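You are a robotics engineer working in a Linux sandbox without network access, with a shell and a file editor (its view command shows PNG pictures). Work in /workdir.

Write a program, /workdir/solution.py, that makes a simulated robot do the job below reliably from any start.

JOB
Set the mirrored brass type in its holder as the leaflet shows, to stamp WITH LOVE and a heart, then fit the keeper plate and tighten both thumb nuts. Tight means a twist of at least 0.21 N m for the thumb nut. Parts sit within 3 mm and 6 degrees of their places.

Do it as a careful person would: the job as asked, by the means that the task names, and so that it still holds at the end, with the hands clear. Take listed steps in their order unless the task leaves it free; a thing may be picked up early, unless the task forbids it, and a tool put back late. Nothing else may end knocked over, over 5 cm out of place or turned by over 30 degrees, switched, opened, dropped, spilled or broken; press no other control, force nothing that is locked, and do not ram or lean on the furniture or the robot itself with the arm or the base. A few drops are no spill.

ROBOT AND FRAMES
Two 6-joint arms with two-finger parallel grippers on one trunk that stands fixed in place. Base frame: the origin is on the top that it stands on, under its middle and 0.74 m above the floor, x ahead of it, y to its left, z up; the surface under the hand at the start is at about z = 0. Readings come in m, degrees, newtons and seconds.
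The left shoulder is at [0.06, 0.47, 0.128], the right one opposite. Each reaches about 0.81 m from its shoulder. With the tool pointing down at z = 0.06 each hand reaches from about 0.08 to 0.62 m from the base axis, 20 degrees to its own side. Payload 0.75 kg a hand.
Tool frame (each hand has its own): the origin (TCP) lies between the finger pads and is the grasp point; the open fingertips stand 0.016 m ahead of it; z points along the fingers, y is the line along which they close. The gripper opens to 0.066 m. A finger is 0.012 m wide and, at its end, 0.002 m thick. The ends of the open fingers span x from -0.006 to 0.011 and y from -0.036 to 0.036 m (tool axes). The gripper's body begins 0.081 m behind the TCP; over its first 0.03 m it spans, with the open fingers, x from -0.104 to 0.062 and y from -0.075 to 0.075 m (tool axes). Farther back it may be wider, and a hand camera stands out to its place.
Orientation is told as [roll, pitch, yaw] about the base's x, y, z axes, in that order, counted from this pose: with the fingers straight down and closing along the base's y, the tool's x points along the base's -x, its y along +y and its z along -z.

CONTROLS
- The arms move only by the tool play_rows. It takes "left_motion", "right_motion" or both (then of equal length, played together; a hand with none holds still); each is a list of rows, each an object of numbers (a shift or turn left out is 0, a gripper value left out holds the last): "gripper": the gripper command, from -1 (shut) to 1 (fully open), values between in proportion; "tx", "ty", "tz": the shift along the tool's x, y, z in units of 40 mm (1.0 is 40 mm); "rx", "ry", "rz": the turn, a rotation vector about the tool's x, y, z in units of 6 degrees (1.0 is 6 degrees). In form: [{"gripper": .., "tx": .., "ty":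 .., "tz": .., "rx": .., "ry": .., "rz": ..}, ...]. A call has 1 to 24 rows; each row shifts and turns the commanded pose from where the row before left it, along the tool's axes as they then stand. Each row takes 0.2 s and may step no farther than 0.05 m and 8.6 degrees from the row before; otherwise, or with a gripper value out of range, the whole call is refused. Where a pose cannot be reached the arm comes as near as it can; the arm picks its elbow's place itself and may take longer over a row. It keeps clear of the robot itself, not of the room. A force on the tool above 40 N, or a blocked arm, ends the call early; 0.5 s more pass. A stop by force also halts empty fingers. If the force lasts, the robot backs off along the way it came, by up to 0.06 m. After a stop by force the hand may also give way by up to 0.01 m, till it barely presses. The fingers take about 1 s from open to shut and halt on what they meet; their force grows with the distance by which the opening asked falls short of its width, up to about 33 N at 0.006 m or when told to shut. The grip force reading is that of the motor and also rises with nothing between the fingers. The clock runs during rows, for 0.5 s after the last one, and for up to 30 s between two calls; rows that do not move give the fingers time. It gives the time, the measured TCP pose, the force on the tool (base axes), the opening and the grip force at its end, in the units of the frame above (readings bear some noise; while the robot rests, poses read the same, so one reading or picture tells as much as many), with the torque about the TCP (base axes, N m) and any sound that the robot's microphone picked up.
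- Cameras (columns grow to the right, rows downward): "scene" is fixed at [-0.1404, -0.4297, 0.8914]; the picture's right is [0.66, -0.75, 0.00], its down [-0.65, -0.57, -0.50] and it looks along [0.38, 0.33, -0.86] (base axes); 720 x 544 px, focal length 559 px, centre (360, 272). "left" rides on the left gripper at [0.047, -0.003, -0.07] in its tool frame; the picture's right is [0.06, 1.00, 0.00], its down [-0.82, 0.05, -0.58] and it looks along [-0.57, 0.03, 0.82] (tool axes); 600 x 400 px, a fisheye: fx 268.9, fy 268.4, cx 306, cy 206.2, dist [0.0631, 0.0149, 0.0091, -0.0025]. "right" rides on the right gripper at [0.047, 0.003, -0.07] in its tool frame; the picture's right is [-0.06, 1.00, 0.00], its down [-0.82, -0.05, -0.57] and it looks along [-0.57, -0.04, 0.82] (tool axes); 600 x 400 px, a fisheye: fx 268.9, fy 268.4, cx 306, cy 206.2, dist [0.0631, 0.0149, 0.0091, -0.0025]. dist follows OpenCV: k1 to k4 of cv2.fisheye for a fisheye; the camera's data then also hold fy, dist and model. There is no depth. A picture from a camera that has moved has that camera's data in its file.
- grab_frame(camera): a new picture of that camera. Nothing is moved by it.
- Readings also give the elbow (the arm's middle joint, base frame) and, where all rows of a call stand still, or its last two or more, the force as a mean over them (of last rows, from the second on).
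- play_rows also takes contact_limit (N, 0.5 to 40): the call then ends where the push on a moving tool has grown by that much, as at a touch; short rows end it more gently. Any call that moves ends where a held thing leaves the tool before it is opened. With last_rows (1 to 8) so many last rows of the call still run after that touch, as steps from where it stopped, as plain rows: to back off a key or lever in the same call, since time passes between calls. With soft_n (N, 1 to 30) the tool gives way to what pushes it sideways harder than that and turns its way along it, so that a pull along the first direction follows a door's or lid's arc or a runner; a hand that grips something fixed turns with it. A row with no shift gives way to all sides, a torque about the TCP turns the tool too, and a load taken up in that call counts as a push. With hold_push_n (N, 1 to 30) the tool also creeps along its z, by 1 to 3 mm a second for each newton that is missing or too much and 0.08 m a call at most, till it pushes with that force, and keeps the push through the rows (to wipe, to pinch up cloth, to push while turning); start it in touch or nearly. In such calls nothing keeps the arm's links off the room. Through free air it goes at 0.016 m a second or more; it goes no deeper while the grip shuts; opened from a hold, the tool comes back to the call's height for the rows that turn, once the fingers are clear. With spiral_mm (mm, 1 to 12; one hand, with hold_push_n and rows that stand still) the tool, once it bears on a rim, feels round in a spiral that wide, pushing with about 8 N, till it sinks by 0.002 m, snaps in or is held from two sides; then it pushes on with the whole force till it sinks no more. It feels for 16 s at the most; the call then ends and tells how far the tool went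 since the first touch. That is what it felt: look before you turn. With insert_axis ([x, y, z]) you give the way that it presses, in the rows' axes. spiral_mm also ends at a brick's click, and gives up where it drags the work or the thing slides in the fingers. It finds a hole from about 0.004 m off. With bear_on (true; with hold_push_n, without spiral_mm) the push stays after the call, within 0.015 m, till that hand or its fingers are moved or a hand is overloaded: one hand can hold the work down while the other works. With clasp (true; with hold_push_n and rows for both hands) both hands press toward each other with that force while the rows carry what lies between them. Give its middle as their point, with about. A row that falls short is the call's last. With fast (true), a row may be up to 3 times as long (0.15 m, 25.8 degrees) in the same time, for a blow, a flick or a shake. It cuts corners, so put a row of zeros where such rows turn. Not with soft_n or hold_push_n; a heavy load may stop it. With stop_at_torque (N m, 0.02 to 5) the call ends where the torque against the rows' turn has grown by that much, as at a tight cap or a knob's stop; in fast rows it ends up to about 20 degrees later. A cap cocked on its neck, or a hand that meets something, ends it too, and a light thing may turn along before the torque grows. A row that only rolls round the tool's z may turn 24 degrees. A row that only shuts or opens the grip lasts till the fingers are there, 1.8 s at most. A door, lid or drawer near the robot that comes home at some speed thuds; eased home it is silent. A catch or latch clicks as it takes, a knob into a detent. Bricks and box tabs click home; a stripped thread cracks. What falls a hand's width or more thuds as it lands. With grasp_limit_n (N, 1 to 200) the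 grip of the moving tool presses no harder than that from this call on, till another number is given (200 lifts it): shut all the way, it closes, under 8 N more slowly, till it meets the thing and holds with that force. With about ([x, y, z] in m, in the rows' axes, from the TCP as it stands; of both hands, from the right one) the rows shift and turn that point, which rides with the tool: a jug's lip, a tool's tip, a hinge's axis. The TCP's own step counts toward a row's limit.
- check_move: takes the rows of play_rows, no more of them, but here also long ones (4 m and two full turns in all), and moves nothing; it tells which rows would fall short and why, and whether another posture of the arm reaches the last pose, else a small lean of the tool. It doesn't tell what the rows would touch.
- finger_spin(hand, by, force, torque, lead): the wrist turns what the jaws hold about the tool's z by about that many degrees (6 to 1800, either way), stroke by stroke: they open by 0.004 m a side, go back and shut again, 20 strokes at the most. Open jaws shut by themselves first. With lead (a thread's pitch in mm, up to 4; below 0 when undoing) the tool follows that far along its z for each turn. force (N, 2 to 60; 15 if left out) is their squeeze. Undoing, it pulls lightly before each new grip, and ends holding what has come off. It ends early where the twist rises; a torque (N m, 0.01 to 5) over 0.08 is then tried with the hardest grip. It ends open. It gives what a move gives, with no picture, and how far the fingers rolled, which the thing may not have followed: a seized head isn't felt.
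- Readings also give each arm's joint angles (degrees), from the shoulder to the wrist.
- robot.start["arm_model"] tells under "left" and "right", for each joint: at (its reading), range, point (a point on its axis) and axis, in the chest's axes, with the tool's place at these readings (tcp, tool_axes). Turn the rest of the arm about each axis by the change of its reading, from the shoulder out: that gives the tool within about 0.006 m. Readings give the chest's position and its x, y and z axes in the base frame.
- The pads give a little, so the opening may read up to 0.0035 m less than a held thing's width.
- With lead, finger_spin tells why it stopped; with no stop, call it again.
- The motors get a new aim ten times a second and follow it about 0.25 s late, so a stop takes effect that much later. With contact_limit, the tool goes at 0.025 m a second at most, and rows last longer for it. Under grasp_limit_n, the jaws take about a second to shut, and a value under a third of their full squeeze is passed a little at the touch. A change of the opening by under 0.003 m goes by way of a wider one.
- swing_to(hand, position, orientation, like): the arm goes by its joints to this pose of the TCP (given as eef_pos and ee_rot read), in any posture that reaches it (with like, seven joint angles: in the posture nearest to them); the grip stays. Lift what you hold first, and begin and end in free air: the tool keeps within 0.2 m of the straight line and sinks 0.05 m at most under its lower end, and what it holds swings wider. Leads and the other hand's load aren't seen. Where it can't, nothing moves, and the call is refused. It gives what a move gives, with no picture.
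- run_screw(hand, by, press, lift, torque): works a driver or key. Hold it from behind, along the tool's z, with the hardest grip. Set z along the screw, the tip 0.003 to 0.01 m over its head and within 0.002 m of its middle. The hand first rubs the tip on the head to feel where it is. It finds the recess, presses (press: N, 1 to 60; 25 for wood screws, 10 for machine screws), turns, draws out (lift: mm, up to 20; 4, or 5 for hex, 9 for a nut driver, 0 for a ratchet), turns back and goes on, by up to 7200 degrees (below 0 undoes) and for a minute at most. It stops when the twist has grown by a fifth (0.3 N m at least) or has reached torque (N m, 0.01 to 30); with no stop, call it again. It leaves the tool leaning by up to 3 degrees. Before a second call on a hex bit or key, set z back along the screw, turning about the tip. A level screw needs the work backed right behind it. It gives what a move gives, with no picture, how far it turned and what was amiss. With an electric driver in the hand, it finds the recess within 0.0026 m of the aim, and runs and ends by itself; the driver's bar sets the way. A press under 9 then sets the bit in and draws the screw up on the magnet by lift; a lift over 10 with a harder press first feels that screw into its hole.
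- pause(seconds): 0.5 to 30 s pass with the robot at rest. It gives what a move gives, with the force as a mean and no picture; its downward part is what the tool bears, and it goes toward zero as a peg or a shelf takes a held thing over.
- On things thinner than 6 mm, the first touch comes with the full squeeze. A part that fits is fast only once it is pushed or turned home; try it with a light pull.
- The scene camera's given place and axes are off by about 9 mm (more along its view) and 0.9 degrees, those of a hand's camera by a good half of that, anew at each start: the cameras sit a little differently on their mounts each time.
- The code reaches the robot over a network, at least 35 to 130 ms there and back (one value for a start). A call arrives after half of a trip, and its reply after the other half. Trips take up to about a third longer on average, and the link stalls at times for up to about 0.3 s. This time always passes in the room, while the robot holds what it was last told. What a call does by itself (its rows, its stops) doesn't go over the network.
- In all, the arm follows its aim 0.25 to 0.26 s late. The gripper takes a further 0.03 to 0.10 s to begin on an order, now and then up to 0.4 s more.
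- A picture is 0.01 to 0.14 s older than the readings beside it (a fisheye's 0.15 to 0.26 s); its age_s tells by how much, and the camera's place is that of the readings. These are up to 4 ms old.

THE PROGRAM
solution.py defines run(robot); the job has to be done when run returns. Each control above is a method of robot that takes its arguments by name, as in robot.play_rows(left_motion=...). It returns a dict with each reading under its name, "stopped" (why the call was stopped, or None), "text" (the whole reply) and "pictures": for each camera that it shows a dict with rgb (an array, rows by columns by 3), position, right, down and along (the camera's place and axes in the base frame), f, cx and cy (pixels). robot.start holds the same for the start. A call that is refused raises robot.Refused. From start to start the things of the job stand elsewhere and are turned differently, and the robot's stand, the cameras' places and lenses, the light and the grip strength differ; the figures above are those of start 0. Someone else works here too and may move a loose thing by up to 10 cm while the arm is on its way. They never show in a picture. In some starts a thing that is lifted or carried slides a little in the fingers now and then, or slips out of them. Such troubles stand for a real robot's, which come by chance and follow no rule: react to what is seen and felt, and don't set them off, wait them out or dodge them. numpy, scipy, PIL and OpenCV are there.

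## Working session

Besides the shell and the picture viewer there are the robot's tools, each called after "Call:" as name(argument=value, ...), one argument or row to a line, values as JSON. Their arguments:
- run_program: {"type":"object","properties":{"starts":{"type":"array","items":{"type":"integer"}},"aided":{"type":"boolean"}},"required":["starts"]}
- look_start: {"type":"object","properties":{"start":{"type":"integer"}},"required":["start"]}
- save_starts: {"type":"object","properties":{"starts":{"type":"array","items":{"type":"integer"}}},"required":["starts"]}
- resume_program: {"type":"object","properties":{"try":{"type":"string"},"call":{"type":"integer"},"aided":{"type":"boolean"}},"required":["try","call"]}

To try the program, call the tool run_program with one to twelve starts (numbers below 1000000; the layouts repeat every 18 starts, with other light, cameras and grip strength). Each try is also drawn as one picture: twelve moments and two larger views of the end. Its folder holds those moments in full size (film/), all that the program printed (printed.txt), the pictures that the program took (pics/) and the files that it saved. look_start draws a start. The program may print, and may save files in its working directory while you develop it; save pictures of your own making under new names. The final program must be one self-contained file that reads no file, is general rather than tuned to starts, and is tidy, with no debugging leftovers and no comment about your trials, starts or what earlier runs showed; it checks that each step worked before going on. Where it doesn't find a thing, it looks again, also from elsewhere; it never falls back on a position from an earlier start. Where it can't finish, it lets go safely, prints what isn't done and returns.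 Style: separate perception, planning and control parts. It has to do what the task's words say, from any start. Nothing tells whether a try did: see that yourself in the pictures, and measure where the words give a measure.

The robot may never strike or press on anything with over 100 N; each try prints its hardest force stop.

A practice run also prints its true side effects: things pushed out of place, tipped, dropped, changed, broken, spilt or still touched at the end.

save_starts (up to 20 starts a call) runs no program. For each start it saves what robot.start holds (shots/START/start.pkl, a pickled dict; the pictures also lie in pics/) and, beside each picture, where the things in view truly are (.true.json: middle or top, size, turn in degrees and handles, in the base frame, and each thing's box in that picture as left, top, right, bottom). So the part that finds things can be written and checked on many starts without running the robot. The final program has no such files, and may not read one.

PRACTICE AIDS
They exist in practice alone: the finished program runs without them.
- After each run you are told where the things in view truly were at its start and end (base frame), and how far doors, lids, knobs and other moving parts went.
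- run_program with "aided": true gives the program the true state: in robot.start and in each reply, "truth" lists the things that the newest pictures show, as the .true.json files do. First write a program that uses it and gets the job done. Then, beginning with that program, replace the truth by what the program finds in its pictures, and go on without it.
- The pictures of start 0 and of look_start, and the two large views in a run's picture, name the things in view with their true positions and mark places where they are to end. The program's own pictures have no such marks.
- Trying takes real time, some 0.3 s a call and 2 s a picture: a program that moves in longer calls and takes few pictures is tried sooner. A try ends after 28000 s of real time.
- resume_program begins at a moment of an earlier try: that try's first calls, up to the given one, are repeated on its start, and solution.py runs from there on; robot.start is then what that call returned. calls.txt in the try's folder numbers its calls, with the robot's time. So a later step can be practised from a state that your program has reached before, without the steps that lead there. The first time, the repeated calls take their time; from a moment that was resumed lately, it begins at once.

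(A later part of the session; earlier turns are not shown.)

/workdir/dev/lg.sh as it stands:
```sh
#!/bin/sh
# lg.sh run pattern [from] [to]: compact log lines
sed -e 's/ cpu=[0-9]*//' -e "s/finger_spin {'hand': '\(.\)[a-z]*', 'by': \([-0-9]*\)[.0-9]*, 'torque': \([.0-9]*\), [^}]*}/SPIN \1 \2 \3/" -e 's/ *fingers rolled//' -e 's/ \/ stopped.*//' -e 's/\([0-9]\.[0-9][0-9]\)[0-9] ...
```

Call:
run_program(
  starts=[36,37,38,39,40,41,42,43,44],
)

```text
start 36: the program ran to its end; ended at 742 s after 427 calls; force stops 0; side effects: none; picture: runs/028_start36/film.png
truly, at the start (base frame, m): steel type holder middle [0.237, -0.061, 0.027], turned -104.0 degrees; letter w type block middle [0.203, 0.108, 0.025], turned 180.0 degrees; letter i type block middle [0.437, -0.322, 0.025], turned -43.0 degrees; letter t type block middle [0.157, -0.349, 0.017], turned 71.0 degrees; letter h type block middle [0.152, -0.262, 0.017], turned -146.0 degrees; blank type block middle [0.34, 0.264, 0.021], turned 135.0 degrees; letter l type block middle [0.428, -0.071, 0.025], turned -99.0 degrees; letter o type block middle [0.387, 0.039, 0.025], turned 15.0 degrees; letter v type block middle [0.416, -0.291, 0.025], turned -92.0 degrees; letter e type block middle [0.236, -0.262, 0.025], turned -105.0 degrees; heart type block middle [0.19, 0.315, 0.017], turned 110.0 degrees; black keeper plate middle [0.34, -0.04, 0.023], turned -90.0 degrees; thumb nut middle [0.4, 0.244, 0.015], turned 180.0 degrees; thumb nut middle [0.398, -0.253, 0.015], turned -21.0 degrees; type board middle [0.32, -0.04, 0.01], turned -90.0 degrees; letter n type block middle [0.295, 0.16, 0.025], turned -90.0 degrees
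truly, at the end (base frame, m): steel type holder middle [0.239, -0.056, 0.027], turned -103.0 degrees; letter w type block middle [0.224, -0.119, 0.039], turned -103.0 degrees; letter i type block middle [0.227, -0.106, 0.039], turned 77.0 degrees; letter t type block middle [0.231, -0.091, 0.039], turned -103.0 degrees; letter h type block middle [0.234, -0.078, 0.039], turned -103.0 degrees; blank type block middle [0.237, -0.064, 0.035], turned -103.0 degrees; letter l type block middle [0.241, -0.05, 0.039], turned -103.0 degrees; letter o type block middle [0.244, -0.036, 0.039], turned -103.0 degrees; letter v type block middle [0.247, -0.023, 0.039], turned -103.0 degrees; letter e type block middle [0.25, -0.009, 0.039], turned -103.0 degrees; heart type block middle [0.254, 0.006, 0.039], turned -103.0 degrees; black keeper plate middle [0.239, -0.057, 0.032], turned -103.0 degrees; thumb nut middle [0.265, 0.053, 0.041], turned 117.0 degrees; thumb nut middle [0.214, -0.165, 0.041], turned -4.0 degrees; letter a type block middle [0.24, 0.191, 0.025], turned -90.0 degrees; letter n type block middle [0.295, 0.161, 0.025], turned -90.0 degrees
END []

start 37: the program ran to its end; ended at 819 s after 538 calls; force stops 0; side effects: type l is still touched; type keeper is still touched; picture: runs/028_start37/film.png
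truly, at the start (base frame, m): steel type holder middle [0.152, -0.018, 0.024], turned 72.0 degrees; letter w type block middle [0.166, 0.195, 0.017], turned 163.0 degrees; letter i type block middle [0.294, -0.067, 0.025], turned 29.0 degrees; letter t type block middle [0.245, -0.347, 0.017], turned 135.0 degrees; letter h type block middle [0.292, -0.001, 0.025], turned 149.0 degrees; blank type block middle [0.405, 0.094, 0.021], turned -153.0 degrees; letter l type block middle [0.32, -0.236, 0.025], turned -4.0 degrees; letter o type block middle [0.239, 0.368, 0.017], turned 124.0 degrees; letter v type block middle [0.173, -0.344, 0.017], turned -11.0 degrees; letter e type block middle [0.255, 0.003, 0.025], turned -83.0 degrees; heart type block middle [0.267, 0.314, 0.025], turned 78.0 degrees; black keeper plate middle [0.34, 0.01, 0.023], turned -90.0 degrees; thumb nut middle [0.45, 0.015, 0.009], turned 94.0 degrees; thumb nut middle [0.255, 0.098, 0.015], turned 25.0 degrees; type board middle [0.32, 0.01, 0.01], turned -90.0 degrees; letter s type block middle [0.35, 0.21, 0.025], turned -90.0 degrees
truly, at the end (base frame, m): steel type holder middle [0.151, -0.018, 0.024], turned 72.0 degrees; letter w type block middle [0.13, -0.079, 0.034], turned -108.0 degrees; letter i type block middle [0.134, -0.066, 0.034], turned 72.0 degrees; letter t type block middle [0.138, -0.053, 0.035], turned -108.0 degrees; letter h type block middle [0.143, -0.039, 0.035], turned 72.0 degrees; blank type block middle [0.147, -0.026, 0.031], turned 72.0 degrees; letter l type block middle [0.152, -0.011, 0.036], turned -108.0 degrees; letter o type block middle [0.157, 0.004, 0.036], turned 72.0 degrees; letter v type block middle [0.161, 0.017, 0.036],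 turned -108.0 degrees; letter e type block middle [0.165, 0.031, 0.036], turned -108.0 degrees; heart type block middle [0.17, 0.044, 0.037], turned -108.0 degrees; black keeper plate middle [0.148, -0.001, 0.063], turned -108.0 degrees; thumb nut middle [0.451, 0.015, 0.009], turned 94.0 degrees; thumb nut middle [0.255, 0.098, 0.015], turned 25.0 degrees; type board middle [0.32, 0.01, 0.01], turned -90.0 degrees; letter a type block middle [0.24, 0.24, 0.025], turned -90.0 degrees
END ['fit the keeper', 'tighten a nut', 'tighten a nut']

start 38: the program ran to its end; ended at 902 s after 513 calls; force stops 0; side effects: none; picture: runs/028_start38/film.png
truly, at the start (base frame, m): steel type holder middle [0.204, 0.052, 0.027], turned -90.0 degrees; letter w type block middle [0.094, 0.346, 0.017], turned -170.0 degrees; letter i type block middle [0.123, -0.263, 0.007], turned -173.0 degrees; letter t type block middle [0.368, -0.129, 0.025], turned -109.0 degrees; letter h type block middle [0.129, 0.05, 0.007], turned 26.0 degrees; blank type block middle [0.262, 0.345, 0.021], turned 152.0 degrees; letter l type block middle [0.143, -0.195, 0.017], turned -97.0 degrees; letter o type block middle [0.117, 0.109, 0.017], turned 36.0 degrees; letter v type block middle [0.248, -0.28, 0.007], turned -69.0 degrees; letter e type block middle [0.203, -0.248, 0.025], turned -134.0 degrees; heart type block middle [0.154, 0.229, 0.025], turned 0.0 degrees; black keeper plate middle [0.292, 0.052, 0.023], turned -90.0 degrees; thumb nut middle [0.329, 0.358, 0.015], turned -118.0 degrees; thumb nut middle [0.384, -0.054, 0.015], turned -55.0 degrees; type board middle [0.272, 0.052, 0.01], turned -90.0 degrees; letter s type block middle [0.301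, 0.252, 0.025], turned -90.0 degrees
truly, at the end (base frame, m): steel type holder middle [0.204, 0.051, 0.027], turned -91.0 degrees; letter w type block middle [0.204, -0.013, 0.039], turned -91.0 degrees; letter i type block middle [0.204, 0.001, 0.039], turned -91.0 degrees; letter t type block middle [0.204, 0.015, 0.039], turned -91.0 degrees; letter h type block middle [0.204, 0.029, 0.039], turned 89.0 degrees; blank type block middle [0.204, 0.043, 0.035], turned 89.0 degrees; letter l type block middle [0.204, 0.057, 0.039], turned -90.0 degrees; letter o type block middle [0.204, 0.071, 0.039], turned 90.0 degrees; letter v type block middle [0.204, 0.086, 0.039], turned -90.0 degrees; letter e type block middle [0.204, 0.1, 0.039], turned -91.0 degrees; heart type block middle [0.205, 0.116, 0.039], turned -90.0 degrees; black keeper plate middle [0.203, 0.053, 0.032], turned -90.0 degrees; thumb nut middle [0.206, 0.163, 0.041], turned -165.0 degrees; thumb nut middle [0.203, -0.061, 0.041], turned -55.0 degrees; letter n type block middle [0.246, 0.252, 0.025], turned -90.0 degrees; letter s type block middle [0.301, 0.252, 0.025], turned -90.0 degrees
END []

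start 39: the program ran to its end; ended at 799 s after 491 calls; force stops 0; side effects: none; picture: runs/028_start39/film.png
truly, at the start (base frame, m): steel type holder middle [0.202, 0.01, 0.027], turned -90.0 degrees; letter w type block middle [0.351, -0.019, 0.025], turned 17.0 degrees; letter i type block middle [0.114, -0.021, 0.017], turned 14.0 degrees; letter t type block middle [0.377, -0.2, 0.025], turned 20.0 degrees; letter h type block middle [0.317, -0.191, 0.025], turned 115.0 degrees; blank type block middle [0.094, 0.198, 0.013], turned 97.0 degrees; letter l type block middle [0.289, -0.34, 0.007], turned 116.0 degrees; letter o type block middle [0.392, 0.351, 0.017], turned 115.0 degrees; letter v type block middle [0.377, -0.253, 0.025], turned -66.0 degrees; letter e type block middle [0.347, -0.088, 0.025], turned 140.0 degrees; heart type block middle [0.112, 0.276, 0.007], turned -155.0 degrees; black keeper plate middle [0.29, 0.01, 0.023], turned -90.0 degrees; thumb nut middle [0.397, 0.051, 0.011], turned 172.0 degrees; thumb nut middle [0.369, 0.135, 0.015], turned -73.0 degrees; type board middle [0.27, 0.01, 0.01], turned -90.0 degrees; letter s type block middle [0.3, 0.21, 0.025], turned -90.0 degrees
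truly, at the end (base frame, m): steel type holder middle [0.202, 0.01, 0.027], turned -90.0 degrees; letter w type block middle [0.202, -0.055, 0.039], turned -90.0 degrees; letter i type block middle [0.202, -0.041, 0.039], turned 90.0 degrees; letter t type block middle [0.202, -0.027, 0.039], turned -90.0 degrees; letter h type block middle [0.317, -0.191, 0.025], turned 115.0 degrees; blank type block middle [0.094, 0.198, 0.013], turned 97.0 degrees; letter l type block middle [0.118, -0.088, 0.017], turned 30.0 degrees; letter o type block middle [0.392, 0.351, 0.017], turned 115.0 degrees; letter v type block middle [0.377, -0.253, 0.025], turned -66.0 degrees; letter e type block middle [0.347, -0.088, 0.025], turned 140.0 degrees; heart type block middle [0.116, 0.045, 0.017], turned 118.0 degrees; black keeper plate middle [0.29, 0.01, 0.023], turned -90.0 degrees; thumb nut middle [0.397, 0.051, 0.011], turned 172.0 degrees; thumb nut middle [0.369, 0.135, 0.015], turned -73.0 degrees; letter a type block middle [0.19, 0.24, 0.025], turned -90.0 degrees; letter n type block middle [0.245, 0.21, 0.025], turned -90.0 degrees
END ['set T', 'set H', 'set blank', 'set L', 'set O', 'set V', 'set E', 'set heart', 'fit the keeper', 'tighten a nut', 'tighten a nut']

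start 40: the program ran to its end; ended at 919 s after 546 calls; force stops 0; side effects: none; picture: runs/028_start40/film.png
truly, at the start (base frame, m): steel type holder middle [0.145, -0.019, 0.026], turned 82.0 degrees; letter w type block middle [0.23, 0.092, 0.025], turned -115.0 degrees; letter i type block middle [0.118, -0.31, 0.007], turned -166.0 degrees; letter t type block middle [0.312, -0.151, 0.025], turned -36.0 degrees; letter h type block middle [0.363, -0.24, 0.025], turned 142.0 degrees; blank type block middle [0.337, -0.017, 0.021], turned 137.0 degrees; letter l type block middle [0.241, -0.14, 0.025], turned 69.0 degrees; letter o type block middle [0.065, 0.324, 0.017], turned 6.0 degrees; letter v type block middle [0.244, -0.097, 0.025], turned -8.0 degrees; letter e type block middle [0.384, -0.289, 0.025], turned -39.0 degrees; heart type block middle [0.089, 0.247, 0.017], turned -98.0 degrees; black keeper plate middle [0.29, 0.01, 0.023], turned -90.0 degrees; thumb nut middle [0.058, 0.122, 0.007], turned -6.0 degrees; thumb nut middle [0.2, 0.156, 0.015], turned -145.0 degrees; type board middle [0.27, 0.01, 0.01], turned -90.0 degrees; type leaflet middle [0.528, -0.016, 0.133], turned -87.0 degrees
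truly, at the end (base frame, m): steel type holder middle [0.14, -0.013, 0.025], turned 84.0 degrees; letter w type block middle [0.131, -0.077, 0.036], turned -96.0 degrees; letter i type block middle [0.132, -0.063, 0.036], turned -96.0 degrees; letter t type block middle [0.134, -0.049, 0.036], turned -96.0 degrees; letter h type block middle [0.135, -0.035, 0.037], turned -96.0 degrees; blank type block middle [0.137, -0.021, 0.033], turned 84.0 degrees; letter l type block middle [0.138, -0.006, 0.037], turned -96.0 degrees; letter o type block middle [0.139, 0.008, 0.037], turned -96.0 degrees; letter v type block middle [0.141, 0.022, 0.037], turned -96.0 degrees; letter e type block middle [0.142, 0.036, 0.038], turned -96.0 degrees; heart type block middle [0.144, 0.051, 0.038], turned -96.0 degrees; black keeper plate middle [0.137, -0.014, 0.031], turned -96.0 degrees; thumb nut middle [0.148, 0.098, 0.041], turned -31.0 degrees; thumb nut middle [0.126, -0.125, 0.038], turned -144.0 degrees; letter a type block middle [0.191, 0.241, 0.025], turned -90.0 degrees; letter n type block middle [0.246, 0.211, 0.025], turned -90.0 degrees
END []

start 41: the program ran to its end; ended at 962 s after 555 calls; force stops 0; side effects: none; picture: runs/028_start41/film.png
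truly, at the start (base frame, m): steel type holder middle [0.252, 0.06, 0.027], turned -90.0 degrees; letter w type block middle [0.16, 0.3, 0.009], turned -90.0 degrees; letter i type block middle [0.154, -0.039, 0.017], turned 106.0 degrees; letter t type block middle [0.439, 0.108, 0.025], turned -42.0 degrees; letter h type block middle [0.431, -0.236, 0.025], turned 87.0 degrees; blank type block middle [0.111, 0.302, 0.013], turned 138.0 degrees; letter l type block middle [0.227, -0.335, 0.017], turned 128.0 degrees; letter o type block middle [0.262, 0.404, 0.007], turned 43.0 degrees; letter v type block middle [0.268, -0.259, 0.017], turned 90.0 degrees; letter e type block middle [0.405, -0.132, 0.025], turned 114.0 degrees; heart type block middle [0.141, 0.229, 0.017], turned -3.0 degrees; black keeper plate middle [0.34, 0.06, 0.023], turned -90.0 degrees; thumb nut middle [0.191, 0.185, 0.01], turned 164.0 degrees; thumb nut middle [0.393, 0.004, 0.015], turned -17.0 degrees; letter n type block middle [0.295, 0.26, 0.025], turned -90.0 degrees; letter s type block middle [0.35, 0.26, 0.025], turned -90.0 degrees
truly, at the end (base frame, m): steel type holder middle [0.252, 0.06, 0.027], turned -90.0 degrees; letter w type block middle [0.252, -0.004, 0.039], turned -89.0 degrees; letter i type block middle [0.252, 0.01, 0.039], turned 90.0 degrees; letter t type block middle [0.251, 0.024, 0.039], turned -89.0 degrees; letter h type block middle [0.252, 0.038, 0.039], turned 91.0 degrees; blank type block middle [0.252, 0.053, 0.035], turned 90.0 degrees; letter l type block middle [0.251, 0.067, 0.039], turned -90.0 degrees; letter o type block middle [0.252, 0.082, 0.039], turned 91.0 degrees; letter v type block middle [0.251, 0.096, 0.039],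 turned -89.0 degrees; letter e type block middle [0.251, 0.11, 0.039], turned -89.0 degrees; heart type block middle [0.251, 0.125, 0.039], turned -89.0 degrees; black keeper plate middle [0.251, 0.06, 0.032], turned -89.0 degrees; thumb nut middle [0.251, 0.172, 0.041], turned 143.0 degrees; thumb nut middle [0.252, -0.052, 0.041], turned -100.0 degrees; letter a type block middle [0.24, 0.29, 0.025], turned -90.0 degrees; letter n type block middle [0.295, 0.26, 0.025], turned -90.0 degrees
END []

start 42: the program ran to its end; ended at 1270 s after 734 calls; force stops 0; side effects: none; picture: runs/028_start42/film.png
truly, at the start (base frame, m): steel type holder middle [0.202, -0.04, 0.027], turned -90.0 degrees; letter w type block middle [0.22, 0.303, 0.009], turned -15.0 degrees; letter i type block middle [0.353, -0.159, 0.025], turned -133.0 degrees; letter t type block middle [0.413, -0.245, 0.007], turned 157.0 degrees; letter h type block middle [0.342, -0.266, 0.025], turned -75.0 degrees; blank type block middle [0.198, 0.296, 0.007], turned -97.0 degrees; letter l type block middle [0.002, -0.141, 0.017], turned 41.0 degrees; letter o type block middle [0.079, 0.234, 0.017], turned 75.0 degrees; letter v type block middle [0.124, -0.357, 0.007], turned -169.0 degrees; letter e type block middle [0.104, -0.086, 0.017], turned -110.0 degrees; heart type block middle [0.344, 0.25, 0.025], turned -78.0 degrees; black keeper plate middle [0.29, -0.04, 0.023], turned -90.0 degrees; thumb nut middle [0.102, 0.138, 0.007], turned -154.0 degrees; thumb nut middle [0.268, -0.413, 0.007], turned 113.0 degrees; type board middle [0.27, -0.04, 0.01], turned -90.0 degrees; letter s type block middle [0.3, 0.16, 0.025], turned -90.0 degrees
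truly, at the end (base frame, m): steel type holder middle [0.203, -0.041, 0.027], turned -90.0 degrees; letter w type block middle [0.202, -0.106, 0.039], turned -90.0 degrees; letter i type block middle [0.202, -0.092, 0.039], turned -90.0 degrees; letter t type block middle [0.202, -0.078, 0.039], turned -90.0 degrees; letter h type block middle [0.202, -0.063, 0.039], turned -90.0 degrees; blank type block middle [0.203, -0.049, 0.035], turned 90.0 degrees; letter l type block middle [0.202, -0.034, 0.039], turned -90.0 degrees; letter o type block middle [0.202, -0.02, 0.039], turned 90.0 degrees; letter v type block middle [0.203, -0.006, 0.039], turned -90.0 degrees; letter e type block middle [0.203, 0.009, 0.039], turned -90.0 degrees; heart type block middle [0.203, 0.024, 0.039], turned -90.0 degrees; black keeper plate middle [0.202, -0.04, 0.032], turned -90.0 degrees; thumb nut middle [0.203, 0.071, 0.041], turned -165.0 degrees; thumb nut middle [0.202, -0.153, 0.041], turned 138.0 degrees; letter a type block middle [0.19, 0.19, 0.025], turned -90.0 degrees; letter n type block middle [0.245, 0.16, 0.025], turned -90.0 degrees
END []

start 43: the program ran to its end; ended at 1172 s after 731 calls; force stops 0; side effects: none; picture: runs/028_start43/film.png
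truly, at the start (base frame, m): steel type holder middle [0.252, 0.06, 0.027], turned -90.0 degrees; letter w type block middle [0.434, 0.112, 0.025], turned -28.0 degrees; letter i type block middle [0.08, -0.07, 0.017], turned -120.0 degrees; letter t type block middle [0.303, -0.288, 0.017], turned -97.0 degrees; letter h type block middle [0.388, -0.288, 0.009], turned 9.0 degrees; blank type block middle [0.224, 0.395, 0.013], turned -35.0 degrees; letter l type block middle [0.247, -0.28, 0.017], turned 21.0 degrees; letter o type block middle [0.288, 0.405, 0.017], turned 58.0 degrees; letter v type block middle [0.334, -0.22, 0.025], turned -70.0 degrees; letter e type block middle [0.4, -0.137, 0.025], turned 164.0 degrees; heart type block middle [0.117, 0.262, 0.017], turned -54.0 degrees; black keeper plate middle [0.34, 0.06, 0.023], turned -90.0 degrees; thumb nut middle [0.4, -0.004, 0.015], turned 124.0 degrees; thumb nut middle [0.157, -0.269, 0.007], turned 8.0 degrees; type board middle [0.32, 0.06, 0.01], turned -90.0 degrees; type leaflet middle [0.584, 0.128, 0.133], turned -91.0 degrees
truly, at the end (base frame, m): steel type holder middle [0.253, 0.063, 0.027], turned -90.0 degrees; letter w type block middle [0.253, -0.002, 0.039], turned -89.0 degrees; letter i type block middle [0.253, 0.012, 0.039], turned -89.0 degrees; letter t type block middle [0.254, 0.026, 0.039], turned -89.0 degrees; letter h type block middle [0.253, 0.04, 0.039], turned 91.0 degrees; blank type block middle [0.253, 0.056, 0.035], turned -88.0 degrees; letter l type block middle [0.253, 0.07, 0.039], turned -89.0 degrees; letter o type block middle [0.253, 0.084, 0.039], turned -89.0 degrees; letter v type block middle [0.253, 0.098, 0.039], turned -89.0 degrees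; letter e type block middle [0.253, 0.112, 0.039], turned -89.0 degrees; heart type block middle [0.253, 0.127, 0.039], turned -89.0 degrees; black keeper plate middle [0.253, 0.061, 0.032], turned -89.0 degrees; thumb nut middle [0.254, -0.049, 0.041], turned -23.0 degrees; thumb nut middle [0.157, -0.269, 0.007], turned 8.0 degrees; letter a type block middle [0.24, 0.291, 0.025], turned -90.0 degrees; letter n type block middle [0.295, 0.261, 0.025], turned -90.0 degrees
END ['tighten a nut']

start 44: the program ran to its end; ended at 767 s after 465 calls; force stops 0; side effects: none; picture: runs/028_start44/film.png
truly, at the start (base frame, m): steel type holder middle [0.252, 0.06, 0.027], turned -90.0 degrees; letter w type block middle [0.419, 0.278, 0.025], turned 28.0 degrees; letter i type block middle [0.419, -0.246, 0.025], turned 57.0 degrees; letter t type block middle [0.284, -0.134, 0.025], turned -26.0 degrees; letter h type block middle [0.25, -0.228, 0.025], turned 98.0 degrees; blank type block middle [0.145, 0.14, 0.013], turned 158.0 degrees; letter l type block middle [0.396, 0.081, 0.025], turned -132.0 degrees; letter o type block middle [0.432, 0.093, 0.025], turned -162.0 degrees; letter v type block middle [0.345, -0.248, 0.025], turned 144.0 degrees; letter e type block middle [0.151, 0.023, 0.017], turned 32.0 degrees; heart type block middle [0.377, 0.288, 0.025], turned -98.0 degrees; black keeper plate middle [0.34, 0.06, 0.023], turned -90.0 degrees; thumb nut middle [0.431, 0.03, 0.015], turned -44.0 degrees; thumb nut middle [0.445, -0.116, 0.012], turned -63.0 degrees; letter s type block middle [0.35, 0.26, 0.025], turned -90.0 degrees; letter n type block middle [0.295, 0.26, 0.025], turned -90.0 degrees
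truly, at the end (base frame, m): steel type holder middle [0.25, 0.055, 0.027], turned -90.0 degrees; letter w type block middle [0.25, -0.01, 0.039], turned -90.0 degrees; letter i type block middle [0.25, 0.004, 0.039], turned 90.0 degrees; letter t type block middle [0.25, 0.018, 0.039], turned -90.0 degrees; letter h type block middle [0.25, 0.032, 0.039], turned 90.0 degrees; blank type block middle [0.25, 0.048, 0.035], turned 90.0 degrees; letter l type block middle [0.25, 0.063, 0.039], turned -90.0 degrees; letter o type block middle [0.25, 0.077, 0.039], turned 90.0 degrees; letter v type block middle [0.25, 0.091, 0.039], turned -90.0 degrees; letter e type block middle [0.25, 0.105, 0.039], turned -90.0 degrees; heart type block middle [0.25, 0.12, 0.039], turned -90.0 degrees; black keeper plate middle [0.249, 0.055, 0.032], turned -90.0 degrees; thumb nut middle [0.251, 0.167, 0.041], turned -106.0 degrees; thumb nut middle [0.25, -0.057, 0.041], turned -94.0 degrees; letter a type block middle [0.24, 0.289, 0.025], turned -90.0 degrees; letter n type block middle [0.295, 0.259, 0.025], turned -90.0 degrees
END []
```

```bash
cd /workdir; for s in 36 37 38 39 40 41 42 43 44; do echo "== $s"; W=150 dev/lg.sh 028_start$s 'SETBACK|pulled|END|STOP|PUSHED|thud|crack' | sed 's/t=[0-9]*//' | awk '{k=$0; sub(/^\[[0-9]* *\]/,"",k); if(k!=p) print; p=k}' | head -24; done
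```

```text
== 36
[330 ] play_rows {'stop_at_torque': 0.1} STOP stopped in row 10 (left hand): the torque grew by the amount asked; the commanded pose is now the m
[340 ] pulled [0.27 0.31 0.32] 25.4
[412 ] play_rows {'stop_at_torque': 0.1} STOP stopped in row 19 (right hand): the torque grew by the amount asked; the commanded pose is now the 
[417 ] holder [ 0.92 4.55 -0.18 0.05 0. 0.17] 0.72 PUSHED 1.3 0
[424 ] pulled [0.2 0.29 0.32 0.35] 26.3
[427 ] END []
== 37
[303 ] SETBACK the keeper does not go over the row and the studs
[502 ] SETBACK play_rows was refused: row 1 steps farther than a row can; nothing moved
[502 ] END ['fit the keeper', 'tighten a nut', 'tighten a nut']
== 38
[82 ] SETBACK the right hand does not get down to the block
[144 ] SETBACK the block is not where it was
[413 ] play_rows {'stop_at_torque': 0.1} STOP stopped in row 14 (left hand): the torque grew by the amount asked; the commanded pose is now the m
[423 ] pulled [0.26 0.31 0.3 ] 24.9
[499 ] play_rows {'stop_at_torque': 0.1} STOP stopped in row 20 (right hand): the torque grew by the amount asked; the commanded pose is now the 
[510 ] pulled [0.24 0.31 0.4 ] 25.2
[513 ] END []
== 39
[98 ] SETBACK the T does not stand in the slot
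[128 ] SETBACK the left hand does not get down to the block
[149 ] SETBACK the block is not where it was
[491 ] END ['set T', 'set H', 'set blank', 'set L', 'set O', 'set V', 'set E', 'set heart', 'fit the keeper', 'tighten a nut', 'tighten a nut']
== 40
[273 ] SETBACK the holder is not where it was
[380 ] SETBACK the fingers miss the nut
[437 ] play_rows {'stop_at_torque': 0.1} STOP stopped in row 19 (left hand): the torque grew by the amount asked; the commanded pose is now the m
[442 ] holder [-3.52 1.94 -0.18 -0.03 0.03 0.85] 0.53 PUSHED 1.16 0
[448 ] pulled [0.25 0.27 0.34 0.37] 25.1
[533 ] play_rows {'stop_at_torque': 0.1} STOP stopped in row 17 (right hand): the torque grew by the amount asked; the commanded pose is now the 
[538 ] holder [-2.61 2.75 0.47 -0.08 -0.04 0.92] 0.67 PUSHED 1.24 0
[543 ] pulled [0.3 0.27 0.33] 25.6
[546 ] END []
== 41
[70 ] SETBACK the left hand does not get down to the block
[98 ] play_rows {'fast': True} STOP stopped in row 15 (right hand): the held thing left the tool; the commanded pose is now the measured one | ri
[98 ] SETBACK the right arm was stopped: stopped in row 15 (right hand): the held thing left the tool; the commanded pose is now the measured one
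[98 ] SETBACK the block has slipped out
[446 ] play_rows {'stop_at_torque': 0.1} STOP stopped in row 19 (left hand): the torque grew by the amount asked; the commanded pose is now the m
[456 ] pulled [0.32 0.37] 25.0
[540 ] play_rows {'stop_at_torque': 0.1} STOP stopped in row 6 (right hand): the torque grew by the amount asked; the commanded pose is now the m
[552 ] pulled [0.22 0.28 0.34 0.38] 24.9
[555 ] END []
== 42
[49 ] SETBACK the right arm fell short
[96 ] SETBACK the block has slipped out
[127 ] SETBACK there is no place for the W
[266 ] play_rows {'fast': True} STOP stopped in row 16 (left hand): the held thing left the tool; the commanded pose is now the measured one | le
[266 ] SETBACK the left arm was stopped: stopped in row 16 (left hand): the held thing left the tool; the commanded pose is now the measured one
[266 ] SETBACK the block has slipped out
[321 ] play_rows {'fast': False} STOP stopped in row 8 (right hand): the held thing left the tool; the commanded pose is now the measured one | r
[321 ] SETBACK the right arm was stopped: stopped in row 8 (right hand): the held thing left the tool; the commanded pose is now the measured one
[321 ] SETBACK the H has slipped out
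[380 ] SETBACK the blank has slipped out
[478 ] play_rows {'fast': False} STOP stopped in row 8 (left hand): the held thing left the tool; the commanded pose is now the measured one | le
[478 ] SETBACK the left arm was stopped: stopped in row 8 (left hand): the held thing left the tool; the commanded pose is now the measured one
[478 ] SETBACK the heart has slipped out
[493 ] SETBACK the block has slipped out
[508 ] play_rows {'fast': False} STOP stopped in row 8 (left hand): the held thing left the tool; the commanded pose is now the measured one | le
[508 ] SETBACK the left arm was stopped: stopped in row 8 (left hand): the held thing left the tool; the commanded pose is now the measured one
[508 ] SETBACK the block has slipped out
[640 ] play_rows {'stop_at_torque': 0.1} STOP stopped in row 15 (right hand): the torque grew by the amount asked; the commanded pose is now the
[650 ] pulled [0.29 0.32 0.37] 25.0
[720 ] play_rows {'stop_at_torque': 0.1} STOP stopped in row 13 (left hand): the torque grew by the amount asked; the commanded pose is now the 
[731 ] pulled [0.26 0.31 0.28 0.31] 25.1
[734 ] END []
== 43
[151 ] SETBACK the blank is not where it was
[379 ] play_rows {'stop_at_torque': 0.1} STOP stopped in row 11 (right hand): the torque grew by the amount asked; the commanded pose is now the 
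[384 ] holder [-0.15 2.91 -0.15 0.05 -0.01 0.45] 0.8 PUSHED 1.32 0
[391 ] pulled [0.24 0.26 0.33 0.39] 25.0
[443 ] SETBACK the nut is not where it was
[731 ] END ['tighten a nut']
== 44
[331 ] play_rows {'stop_at_torque': 0.1} STOP stopped in row 17 (right hand): the torque grew by the amount asked; the commanded pose is now the 
[342 ] pulled [0.22 0.24 0.3 0.32] 25.3
[365 ] holder [-1.07 -4.46 -0.29 -0.07 0.02 -0.45] 0.77 PUSHED 1.31 0
[436 ] play_rows {'stop_at_torque': 0.1} STOP stopped in row 15 (left hand): the torque grew by the amount asked; the commanded pose is now the m
[462 ] pulled [ 0.25 0.23 0.22 0.23 0.28 0.2 0.23 0.2 0.15 0.13 0.11 0.03 0.03 -0.03 -0.07 0.14 0.34 0.35] 25.3
[465 ] END []
```

```bash
cd /workdir; W=200 dev/lg.sh 028_start37 '.' 225 304 | sed 's/ t=[0-9]*//' | uniq | head -75; W=200 dev/lg.sh 028_start37 '.' 490 540 | sed 's/ t=[0-9]*//' | uniq | head -12
```

```text
[225] pick keeper left ease 1.00 open 58 lean 1 err [ 0.21 -0.38 0.27 0.25 -0.05 0.15]
[226] width -0.9 29.2
[229] held True [-0.02 0.24 3.33 0.89 0.1 0.06]
[231] row ['W', 'E', 'heart'] W:[-0.17 -0.5 ] I:[ 1.79 -0.49] T:[-0.72 -0.41] H:[-0.55 -0.49] blank:[-0.1 0.89] L:[ 0.19 -1.06] O:[-0.15 -1.5 ] V:[-0.36 -1.66] E:[-0.45 1.63] heart:[-0.08 0.18]
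[231] keeper 0 1 -0.16 -0.10
[233] steer [0 0 0] [-0.59 0.28 0.01] [-0.28 0.12 0.09] 0.2
[234] combed [-1.11 1.6 16.13] -1.9
[235] steer [ 0. -0.08 11. ] [-0.73 0.63 10.41] [-0.03 -0.13 -0.08] 0.3
[236] steer [ 0. -0.08 1. ] [-0.6 -0.38 5.96] [-0.24 -0.02 -0.11] 11.3
[237] steer [ 0. -0.08 1. ] [-1.04 0.7 5.69] [ 0.06 0.08 -0.11] 7.0
[240] held True [-0.01 -0.01 -0.02 -0.17 0.07 0. ]
[242] row ['E', 'heart'] W:[-0.92 -0.43] I:[0.01 0.11] T:[-0.61 -0.41] H:[-0.41 -0.51] blank:[-0.1 0.89] L:[-0.33 -1.07] O:[-0.24 -1.53] V:[-0.3 -1.82] E:[-0.45 1.63] heart:[-0.08 0.18]
[242] keeper 1 1 -0.16 -0.06
[244] steer [0 0 0] [0.34 0.57 1.1 ] [ 0. -0.11 0.07] 0.0
[245] combed [-1.25 0.4 15.6 ] -1.7
[246] steer [ 0. -0.08 11. ] [-1.15 0.34 10.63] [ 0.09 0.14 -0.28] 0.5
[247] steer [ 0. -0.08 1. ] [ 0.28 -0.26 5.51] [-0.41 -0.15 -0.21] 11.5
[248] steer [ 0. -0.08 1. ] [0.21 0.06 5.54] [-0.2 -0.15 -0.11] 9.4
[251] held True [-0.02 0.02 -0.02 0.17 0.11 0.04]
[253] row ['W', 'E', 'heart'] W:[-0.92 -0.43] I:[-0.28 -0.31] T:[-1.13 -0.54] H:[-0.75 -0.34] blank:[-0.1 0.89] L:[-0.66 -1.02] O:[-0.57 -1.59] V:[-0.64 -1.88] E:[-0.45 1.63] heart:[-0.08 0.18]
[253] keeper 2 1 -0.16 -0.10
[255] steer [0 0 0] [ 0.14 -0.45 -0.04] [-0.15 0.03 -0.25] -0.4
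[256] combed [-1.09 2.67 16.84] -0.7
[257] steer [ 0. 0.52 11. ] [-0.41 1.02 10.82] [-0.01 0.08 -0.03] 0.9
[258] steer [0. 0.52 1. ] [-0.74 0.36 5.82] [-0.21 0.09 0.04] 7.5
[259] steer [0. 0.52 1. ] [-0.79 0.6 5.55] [ 0.08 0.09 -0.07] 11.0
[262] held True [-0.01 -0.02 -0.08 -0.12 0.06 0.02]
[264] row ['W', 'E', 'heart'] W:[-0.92 -0.43] I:[-0.48 0.1 ] T:[-1.06 -0.1 ] H:[-0.79 -0.42] blank:[-0.1 0.89] L:[-0.49 -0.62] O:[-0.56 -1.18] V:[-0.71 -1.48] E:[-0.45 1.63] heart:[-0.08 0.18]
[264] keeper 3 1 -0.16 -0.06
[266] steer [0 0 0] [ 0.15 -0.2 -0.39] [-0.35 -0.16 0.04] 0.0
[267] combed [-1.27 -0.83 16.25] -1.7
[268] steer [ 0. -0.68 11. ] [ 0.16 -0.31 11.14] [0.23 0.3 0.01] 0.5
[269] steer [ 0. -0.68 1. ] [-0.32 -0.83 5.59] [0.12 0.11 0.07] 9.7
[270] steer [ 0. -0.68 1. ] [-0.72 -0.11 5.71] [ 0.22 0.11 -0.04] 10.9
[273] held True [-0.02 0.03 0.07 0.04 0.11 0.06]
[275] row ['W', 'E', 'heart'] W:[-0.92 -0.43] I:[-0.44 0.03] T:[-0.88 -0.46] H:[-0.79 -0.37] blank:[-0.1 0.89] L:[-0.48 -0.97] O:[-0.4 -1.54] V:[-0.46 -1.93] E:[-0.45 1.63] heart:[-0.08 0.18]
[275] keeper 4 1 -0.16 -0.10
[277] steer [0 0 0] [ 0.02 -0.99 -0.3 ] [-0.24 0.01 -0.11] 0.8
[278] combed [-1.48 1.95 16.05] -1.6
[279] steer [ 0. -0.08 11. ] [-0.68 0.71 10.44] [-0.18 0.06 0.15] -0.3
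[280] steer [ 0. -0.08 1. ] [-0.48 0.39 5.94] [0.01 0.07 0.02] 9.6
[281] steer [ 0. -0.08 1. ] [-0.82 0.08 5.95] [0.01 0.17 0.02] 9.4
[284] held True [-0.04 -0.03 -0.02 -0.17 0.24 -0.01]
[286] row ['W', 'E', 'heart'] W:[-0.92 -0.43] I:[-0.03 0.15] T:[-0.96 -0.47] H:[-0.8 -0.4] blank:[-0.1 0.89] L:[-0.45 -0.98] O:[-0.38 -1.62] V:[-0.45 -1.9 ] E:[-0.45 1.63] heart:[-0.08 0.18]
[286] keeper 5 1 -0.16 -0.23
[288] steer [0 0 0] [ 0.22 -0.54 -0.33] [-0.11 -0.02 -0.18] 0.1
[289] combed [-1.42 2.62 17.28] -1.1
[290] steer [ 0. 1.02 11. ] [-0.96 1.63 10.77] [ 0.07 0.23 -0.26] -0.1
[291] steer [0. 1.02 1. ] [-0.78 1. 5.36] [-0.13 0.04 -0.1 ] 8.6
[292] steer [0. 1.02 1. ] [-1.01 1.46 5.38] [-0.03 0.05 -0.11] 7.6
[295] held True [ 0.04 -0. -0.07 0.08 -0.21 0.01]
[297] row ['W', 'E', 'heart'] W:[-0.92 -0.43] I:[-0.51 0.12] T:[-0.8 -0.13] H:[-0.72 -0.26] blank:[-0.1 0.89] L:[-0.36 -0.88] O:[-0.31 -1.43] V:[-0.32 -1.84] E:[-0.45 1.63] heart:[-0.08 0.18]
[297] keeper 6 1 -0.16 0.21
[299] steer [0 0 0] [ 0.2 -0.2 0.06] [ 0.08 -0.01 -0.14] -0.3
[300] combed [-1.36 -1.58 18.3 ] -0.5
[301] steer [ 0. -1.18 11. ] [-0.62 -0.1 9.87] [-0.01 0.15 -0.15] -0.1
[302] steer [ 0. -1.18 1. ] [-0.1 -1.11 5.58] [-0.01 -0.04 0.12] 9.5
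[303] steer [ 0. -1.18 1. ] [-0.47 -1.31 5.57] [-0.02 0.16 -0.37] 8.8
[303] SETBACK the keeper does not go over the row and the studs
[490] steer [0 0 0] [ -3.18 7.85 -11.02] [1.54 0.98 0.47] -1.5
[491] combed [-1.19 -0.12 21.86] -0.4
[494] held True [-0.74 0.2 -0.61 1.16 3.7 0.26]
[496] row ['W', 'I', 'T', 'H'] W:[-0.62 3.2 ] I:[-0.58 2.86] T:[-0.9 2.51] H:[-0.64 2.29] blank:[-0.1 0.89] L:[-0.34 -0.28] O:[-0.46 0.37] V:[-0.58 0.06] E:[-0.37 -0.26] heart:[-0.19 -0.55]
[496] keeper 6 1 -3.50 -3.68
[498] steer [0 0 0] [-9.61 19.4 -5.51] [ 0.06 -1.19 0.25] 1.8
[499] steer [0 0 0] [-10.12 18.65 0.77] [-0.28 -0.91 -0.34] -1.7
[500] steer [0 0 0] [-10.38 18.04 -5.09] [-0.09 -0.83 -0.48] -1.9
[501] steer [0 0 0] [-11.97 18.71 -2.62] [-0.25 0.18 -0.48] -0.9
[502] combed [-7.5 11.69 33.42] -1.2
[502] SETBACK the keeper does not go over the row and the studs
[502] SETBACK play_rows was refused: row 1 steps farther than a row can; nothing moved
```

View /workdir/runs/028_start37/film.png

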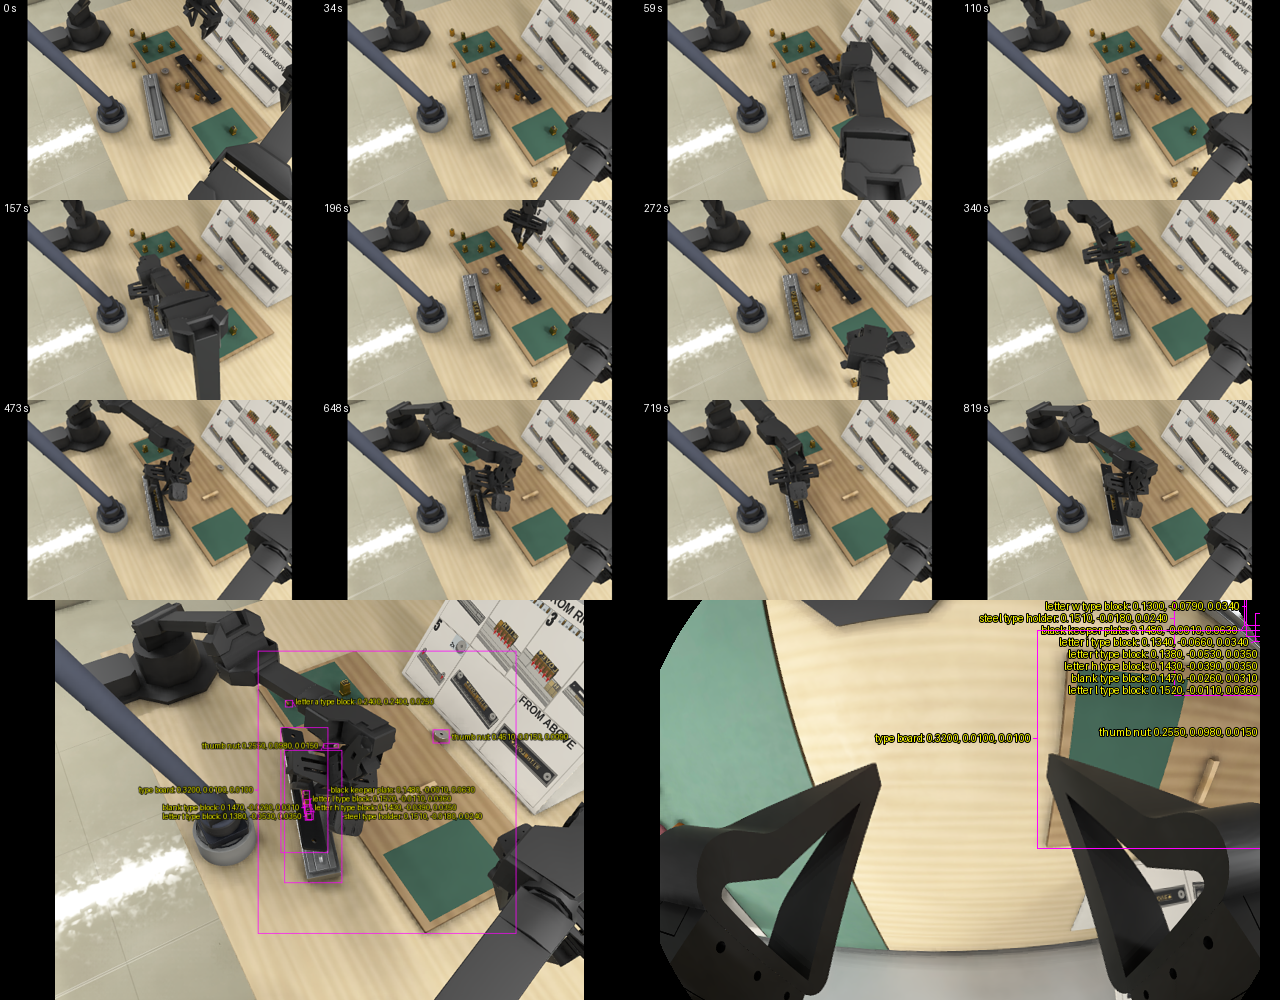

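```bash
cd /workdir; for s in 36 37 38 40 41 42 43 44; do echo "== $s"; n=$(grep -m1 'pick keeper' runs/028_start$s/log.txt | sed 's/^\[\([0-9]*\).*/\1/'); W=130 dev/lg.sh 028_start$s 'pick keeper|held|combed|steer \[ *[-0-9. ]* 1\. *\]' $n $((n+14)) | sed 's/ t=[0-9]*//' | head -6; done;  W=150 dev/lg.sh 028_start37 'put|pick|SETB|steer \[0 0 0|held|approach|play_rows|holder' 303 490 | sed 's/ t=[0-9]*//' | head -40
```

```text
== 36
[250] pick keeper right ease 1.00 open 58 lean 0 err [-0.72 -0.47 -1.23 0.03 -0.16 0.12]
[254] held True [ 0. 0.04 0.13 0.3 -0.01 0.09]
[260] combed [-1.18 -1.01 16.99] -1.5
[262] steer [ 0. -0.12 1. ] [ 0.01 -0.27 2.24] [ 0.1 -0.07 0.01] -0.2
== 37
[225] pick keeper left ease 1.00 open 58 lean 1 err [ 0.21 -0.38 0.27 0.25 -0.05 0.15]
[229] held True [-0.02 0.24 3.33 0.89 0.1 0.06]
[234] combed [-1.11 1.6 16.13] -1.9
[236] steer [ 0. -0.08 1. ] [-0.6 -0.38 5.96] [-0.24 -0.02 -0.11] 11.3
[237] steer [ 0. -0.08 1. ] [-1.04 0.7 5.69] [ 0.06 0.08 -0.11] 7.0
== 38
[329] pick keeper left ease 1.00 open 58 lean 1 err [ 0.01 0.05 0.19 -0.02 0.07 0.05]
[333] held True [-0.1 -0.05 1.35 -0.04 0.44 -0.01]
[338] combed [-1.53 1.13 16.4 ] -1.4
[340] steer [0. 0.1 1. ] [-1.23 1.18 3.29] [0.32 0.18 0.1 ] 8.5
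== 40
[267] pick keeper left ease 1.00 open 58 lean 1 err [-0.39 0.34 -1.48 0.33 0.27 -0.09]
[271] held True [-0.06 -0.04 0.8 0.37 0.24 -0.14]
[275] held True [-0.1 -0.39 0.27 -1.6 0.38 0.07]
== 41
[343] pick keeper left ease 1.00 open 58 lean 1 err [ 0.53 0.87 0.91 -0.26 0.03 -0.06]
[347] held True [-0.15 0.06 0.84 0.32 0.67 -0.31]
[352] combed [-0.65 1.55 16.7 ] -1.6
[354] steer [0. 0.14 1. ] [0.06 0.23 3.82] [-0.16 0. 0.21] 8.9
== 42
[553] pick keeper right ease 1.00 open 58 lean 1 err [-0.48 -0.48 -1.51 0.12 -0.33 0.04]
[557] held True [-0.12 -0.21 0.86 -1.57 0.47 -0.02]
[562] combed [-1.29 0.17 16.77] -1.6
[564] steer [0. 0.14 1. ] [-0.22 0.71 2.46] [-0.14 0.02 -0.04] 5.4
== 43
[294] pick keeper left ease 1.00 open 58 lean 0 err [-1.76 1.28 -0.31 0.12 -0.4 -0.05]
[298] held True [-0.03 0.14 0.69 1.1 0.13 -0.04]
[303] combed [-0.64 0.7 15.55] -1.7
[305] steer [0. 0.02 1. ] [ 0.92 -1.13 2.37] [-0.05 -0.02 0.06] 7.4
== 44
[225] pick keeper left ease 1.00 open 58 lean 0 err [-0.7 0.58 -0.55 0.18 -0.15 -0.05]
[229] held True [-0.1 0.51 1.36 2.28 0.43 -0.05]
[234] combed [-1.04 0.96 17.16] -2.1
[236] steer [ 0. -0.12 1. ] [-0.82 0.18 3.44] [ 0.04 0.01 -0.13] 8.2
[303] SETBACK the keeper does not go over the row and the studs
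[306] held True [ 9.49 -0.14 -0.35 0.3 -1.62 -0.09]
[308] put keeper [337.38 11.15 19.96] [-0.35 -0.8 0.92 -0.21 -0.05 0.15]
[315] holder [-0.6 0.43 0.56 -0.03 0.04 0.06] 0.95 1.85 0
[315] holder [-0.93 0.25 -0.28 0.02 -0.01 0.28] 0.74 1.52 0
[318] approach keeper keeper False True [-0.66 0.01 0.19 -0.01 -0. -0.02]
[320] pick keeper left ease 1.00 open 58 lean 1 err [ 1.47 0.09 -0.18 0.05 -0.04 0.05]
[324] held True [ 0.04 1.13 -0.03 5.51 -0.16 -0.08]
[329] steer [0 0 0] [-0.11 0.64 0.33] [-0.04 -0.25 0.05] 0.0
[338] held True [-0.49 0.29 0.84 0.64 2.02 0.16]
[342] steer [0 0 0] [ 0.58 -1.66 2.78] [-0.28 -0. 0.01] 0.1
[343] steer [0 0 0] [-0.52 -0.13 -3.24] [0.01 0.1 0.53] -0.9
[344] steer [0 0 0] [-0.66 0.89 -1.23] [0.18 0.1 0.18] -3.0
[348] held True [-0.57 -0.38 0.81 -1.2 2.35 -0.12]
[352] steer [0 0 0] [-1.12 -0.71 -3.36] [-0.06 0.25 0.07] -0.6
[353] steer [0 0 0] [-0.38 -0.11 0.9 ] [ 0.01 0.25 -0.07] -1.8
[357] held True [-0.5 0.13 -0.01 0.89 2.17 0.07]
[361] steer [0 0 0] [-0.37 -0.1 -1.86] [0.13 0.26 0.32] -1.0
[370] held True [ 0.1 0.31 -1.31 1.52 0.17 0.2 ]
[374] steer [0 0 0] [-2.18 -0.24 -5.29] [ 0.07 0.55 -0.04] -1.2
[375] steer [0 0 0] [0.46 1.29 1.75] [ 0.22 -0.25 -0.21] -2.9
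[376] steer [0 0 0] [ 0.69 -0.53 1.4 ] [-0.19 -0.43 -0.1 ] -1.1
[385] held True [-0.03 0.33 0.8 0.16 -0.26 0.24]
[389] steer [0 0 0] [ 0.47 -0.16 -1.87] [ 0.05 -0.01 0.05] -0.7
[393] held True [-0.61 -0.63 0.96 -2.03 2.27 -0.41]
[397] steer [0 0 0] [-0.75 0.49 -0.57] [ 0.1 0.52 -0.09] -0.6
[403] SETBACK the keeper does not go over the row and the studs
[406] held True [-0.01 -0.35 -0.47 -2.14 0.37 -0.19]
[408] put keeper [336.72 11.17 20.15] [ 1.33 0.4 0.53 -0.23 -0.18 0.26]
[415] holder [-1.13 0.14 0.49 -0.06 0.04 0.14] 0.94 1.87 0
[415] holder [-1.36 0.08 -0.39 0. -0.01 0.32] 0.74 1.54 0
[417] holder [-1.51 -0.19 0.02 -0.04 0.06 0.07] 0.82 1.63 0
[419] pick L right ease 1.00 open 32 lean 4 err [ 0.93 -0.46 -1.22 0.1 0.14 -0.43]
[428] holder [-0.98 0.07 0.75 -0.05 0.04 0.15] 0.98 1.93 0
[428] holder [-1.35 -0.06 -0.3 -0.02 -0.02 0.32] 0.73 1.5 0
[431] approach keeper keeper False True [ 1.76 0.02 0.08 -0.02 0. 0.26]
[433] pick keeper left ease 1.00 open 58 lean 1 err [-0.57 0.09 -1.52 -0.06 -0.03 -0.02]
[437] held True [ 0.04 0.77 1.51 3.45 -0.16 0.04]
[441] steer [0 0 0] [-0.77 -0.42 0.32] [-0.02 -0.01 -0.01] 1.0
[445] held True [-0.71 0.14 0.05 0.84 2.83 0.01]
```

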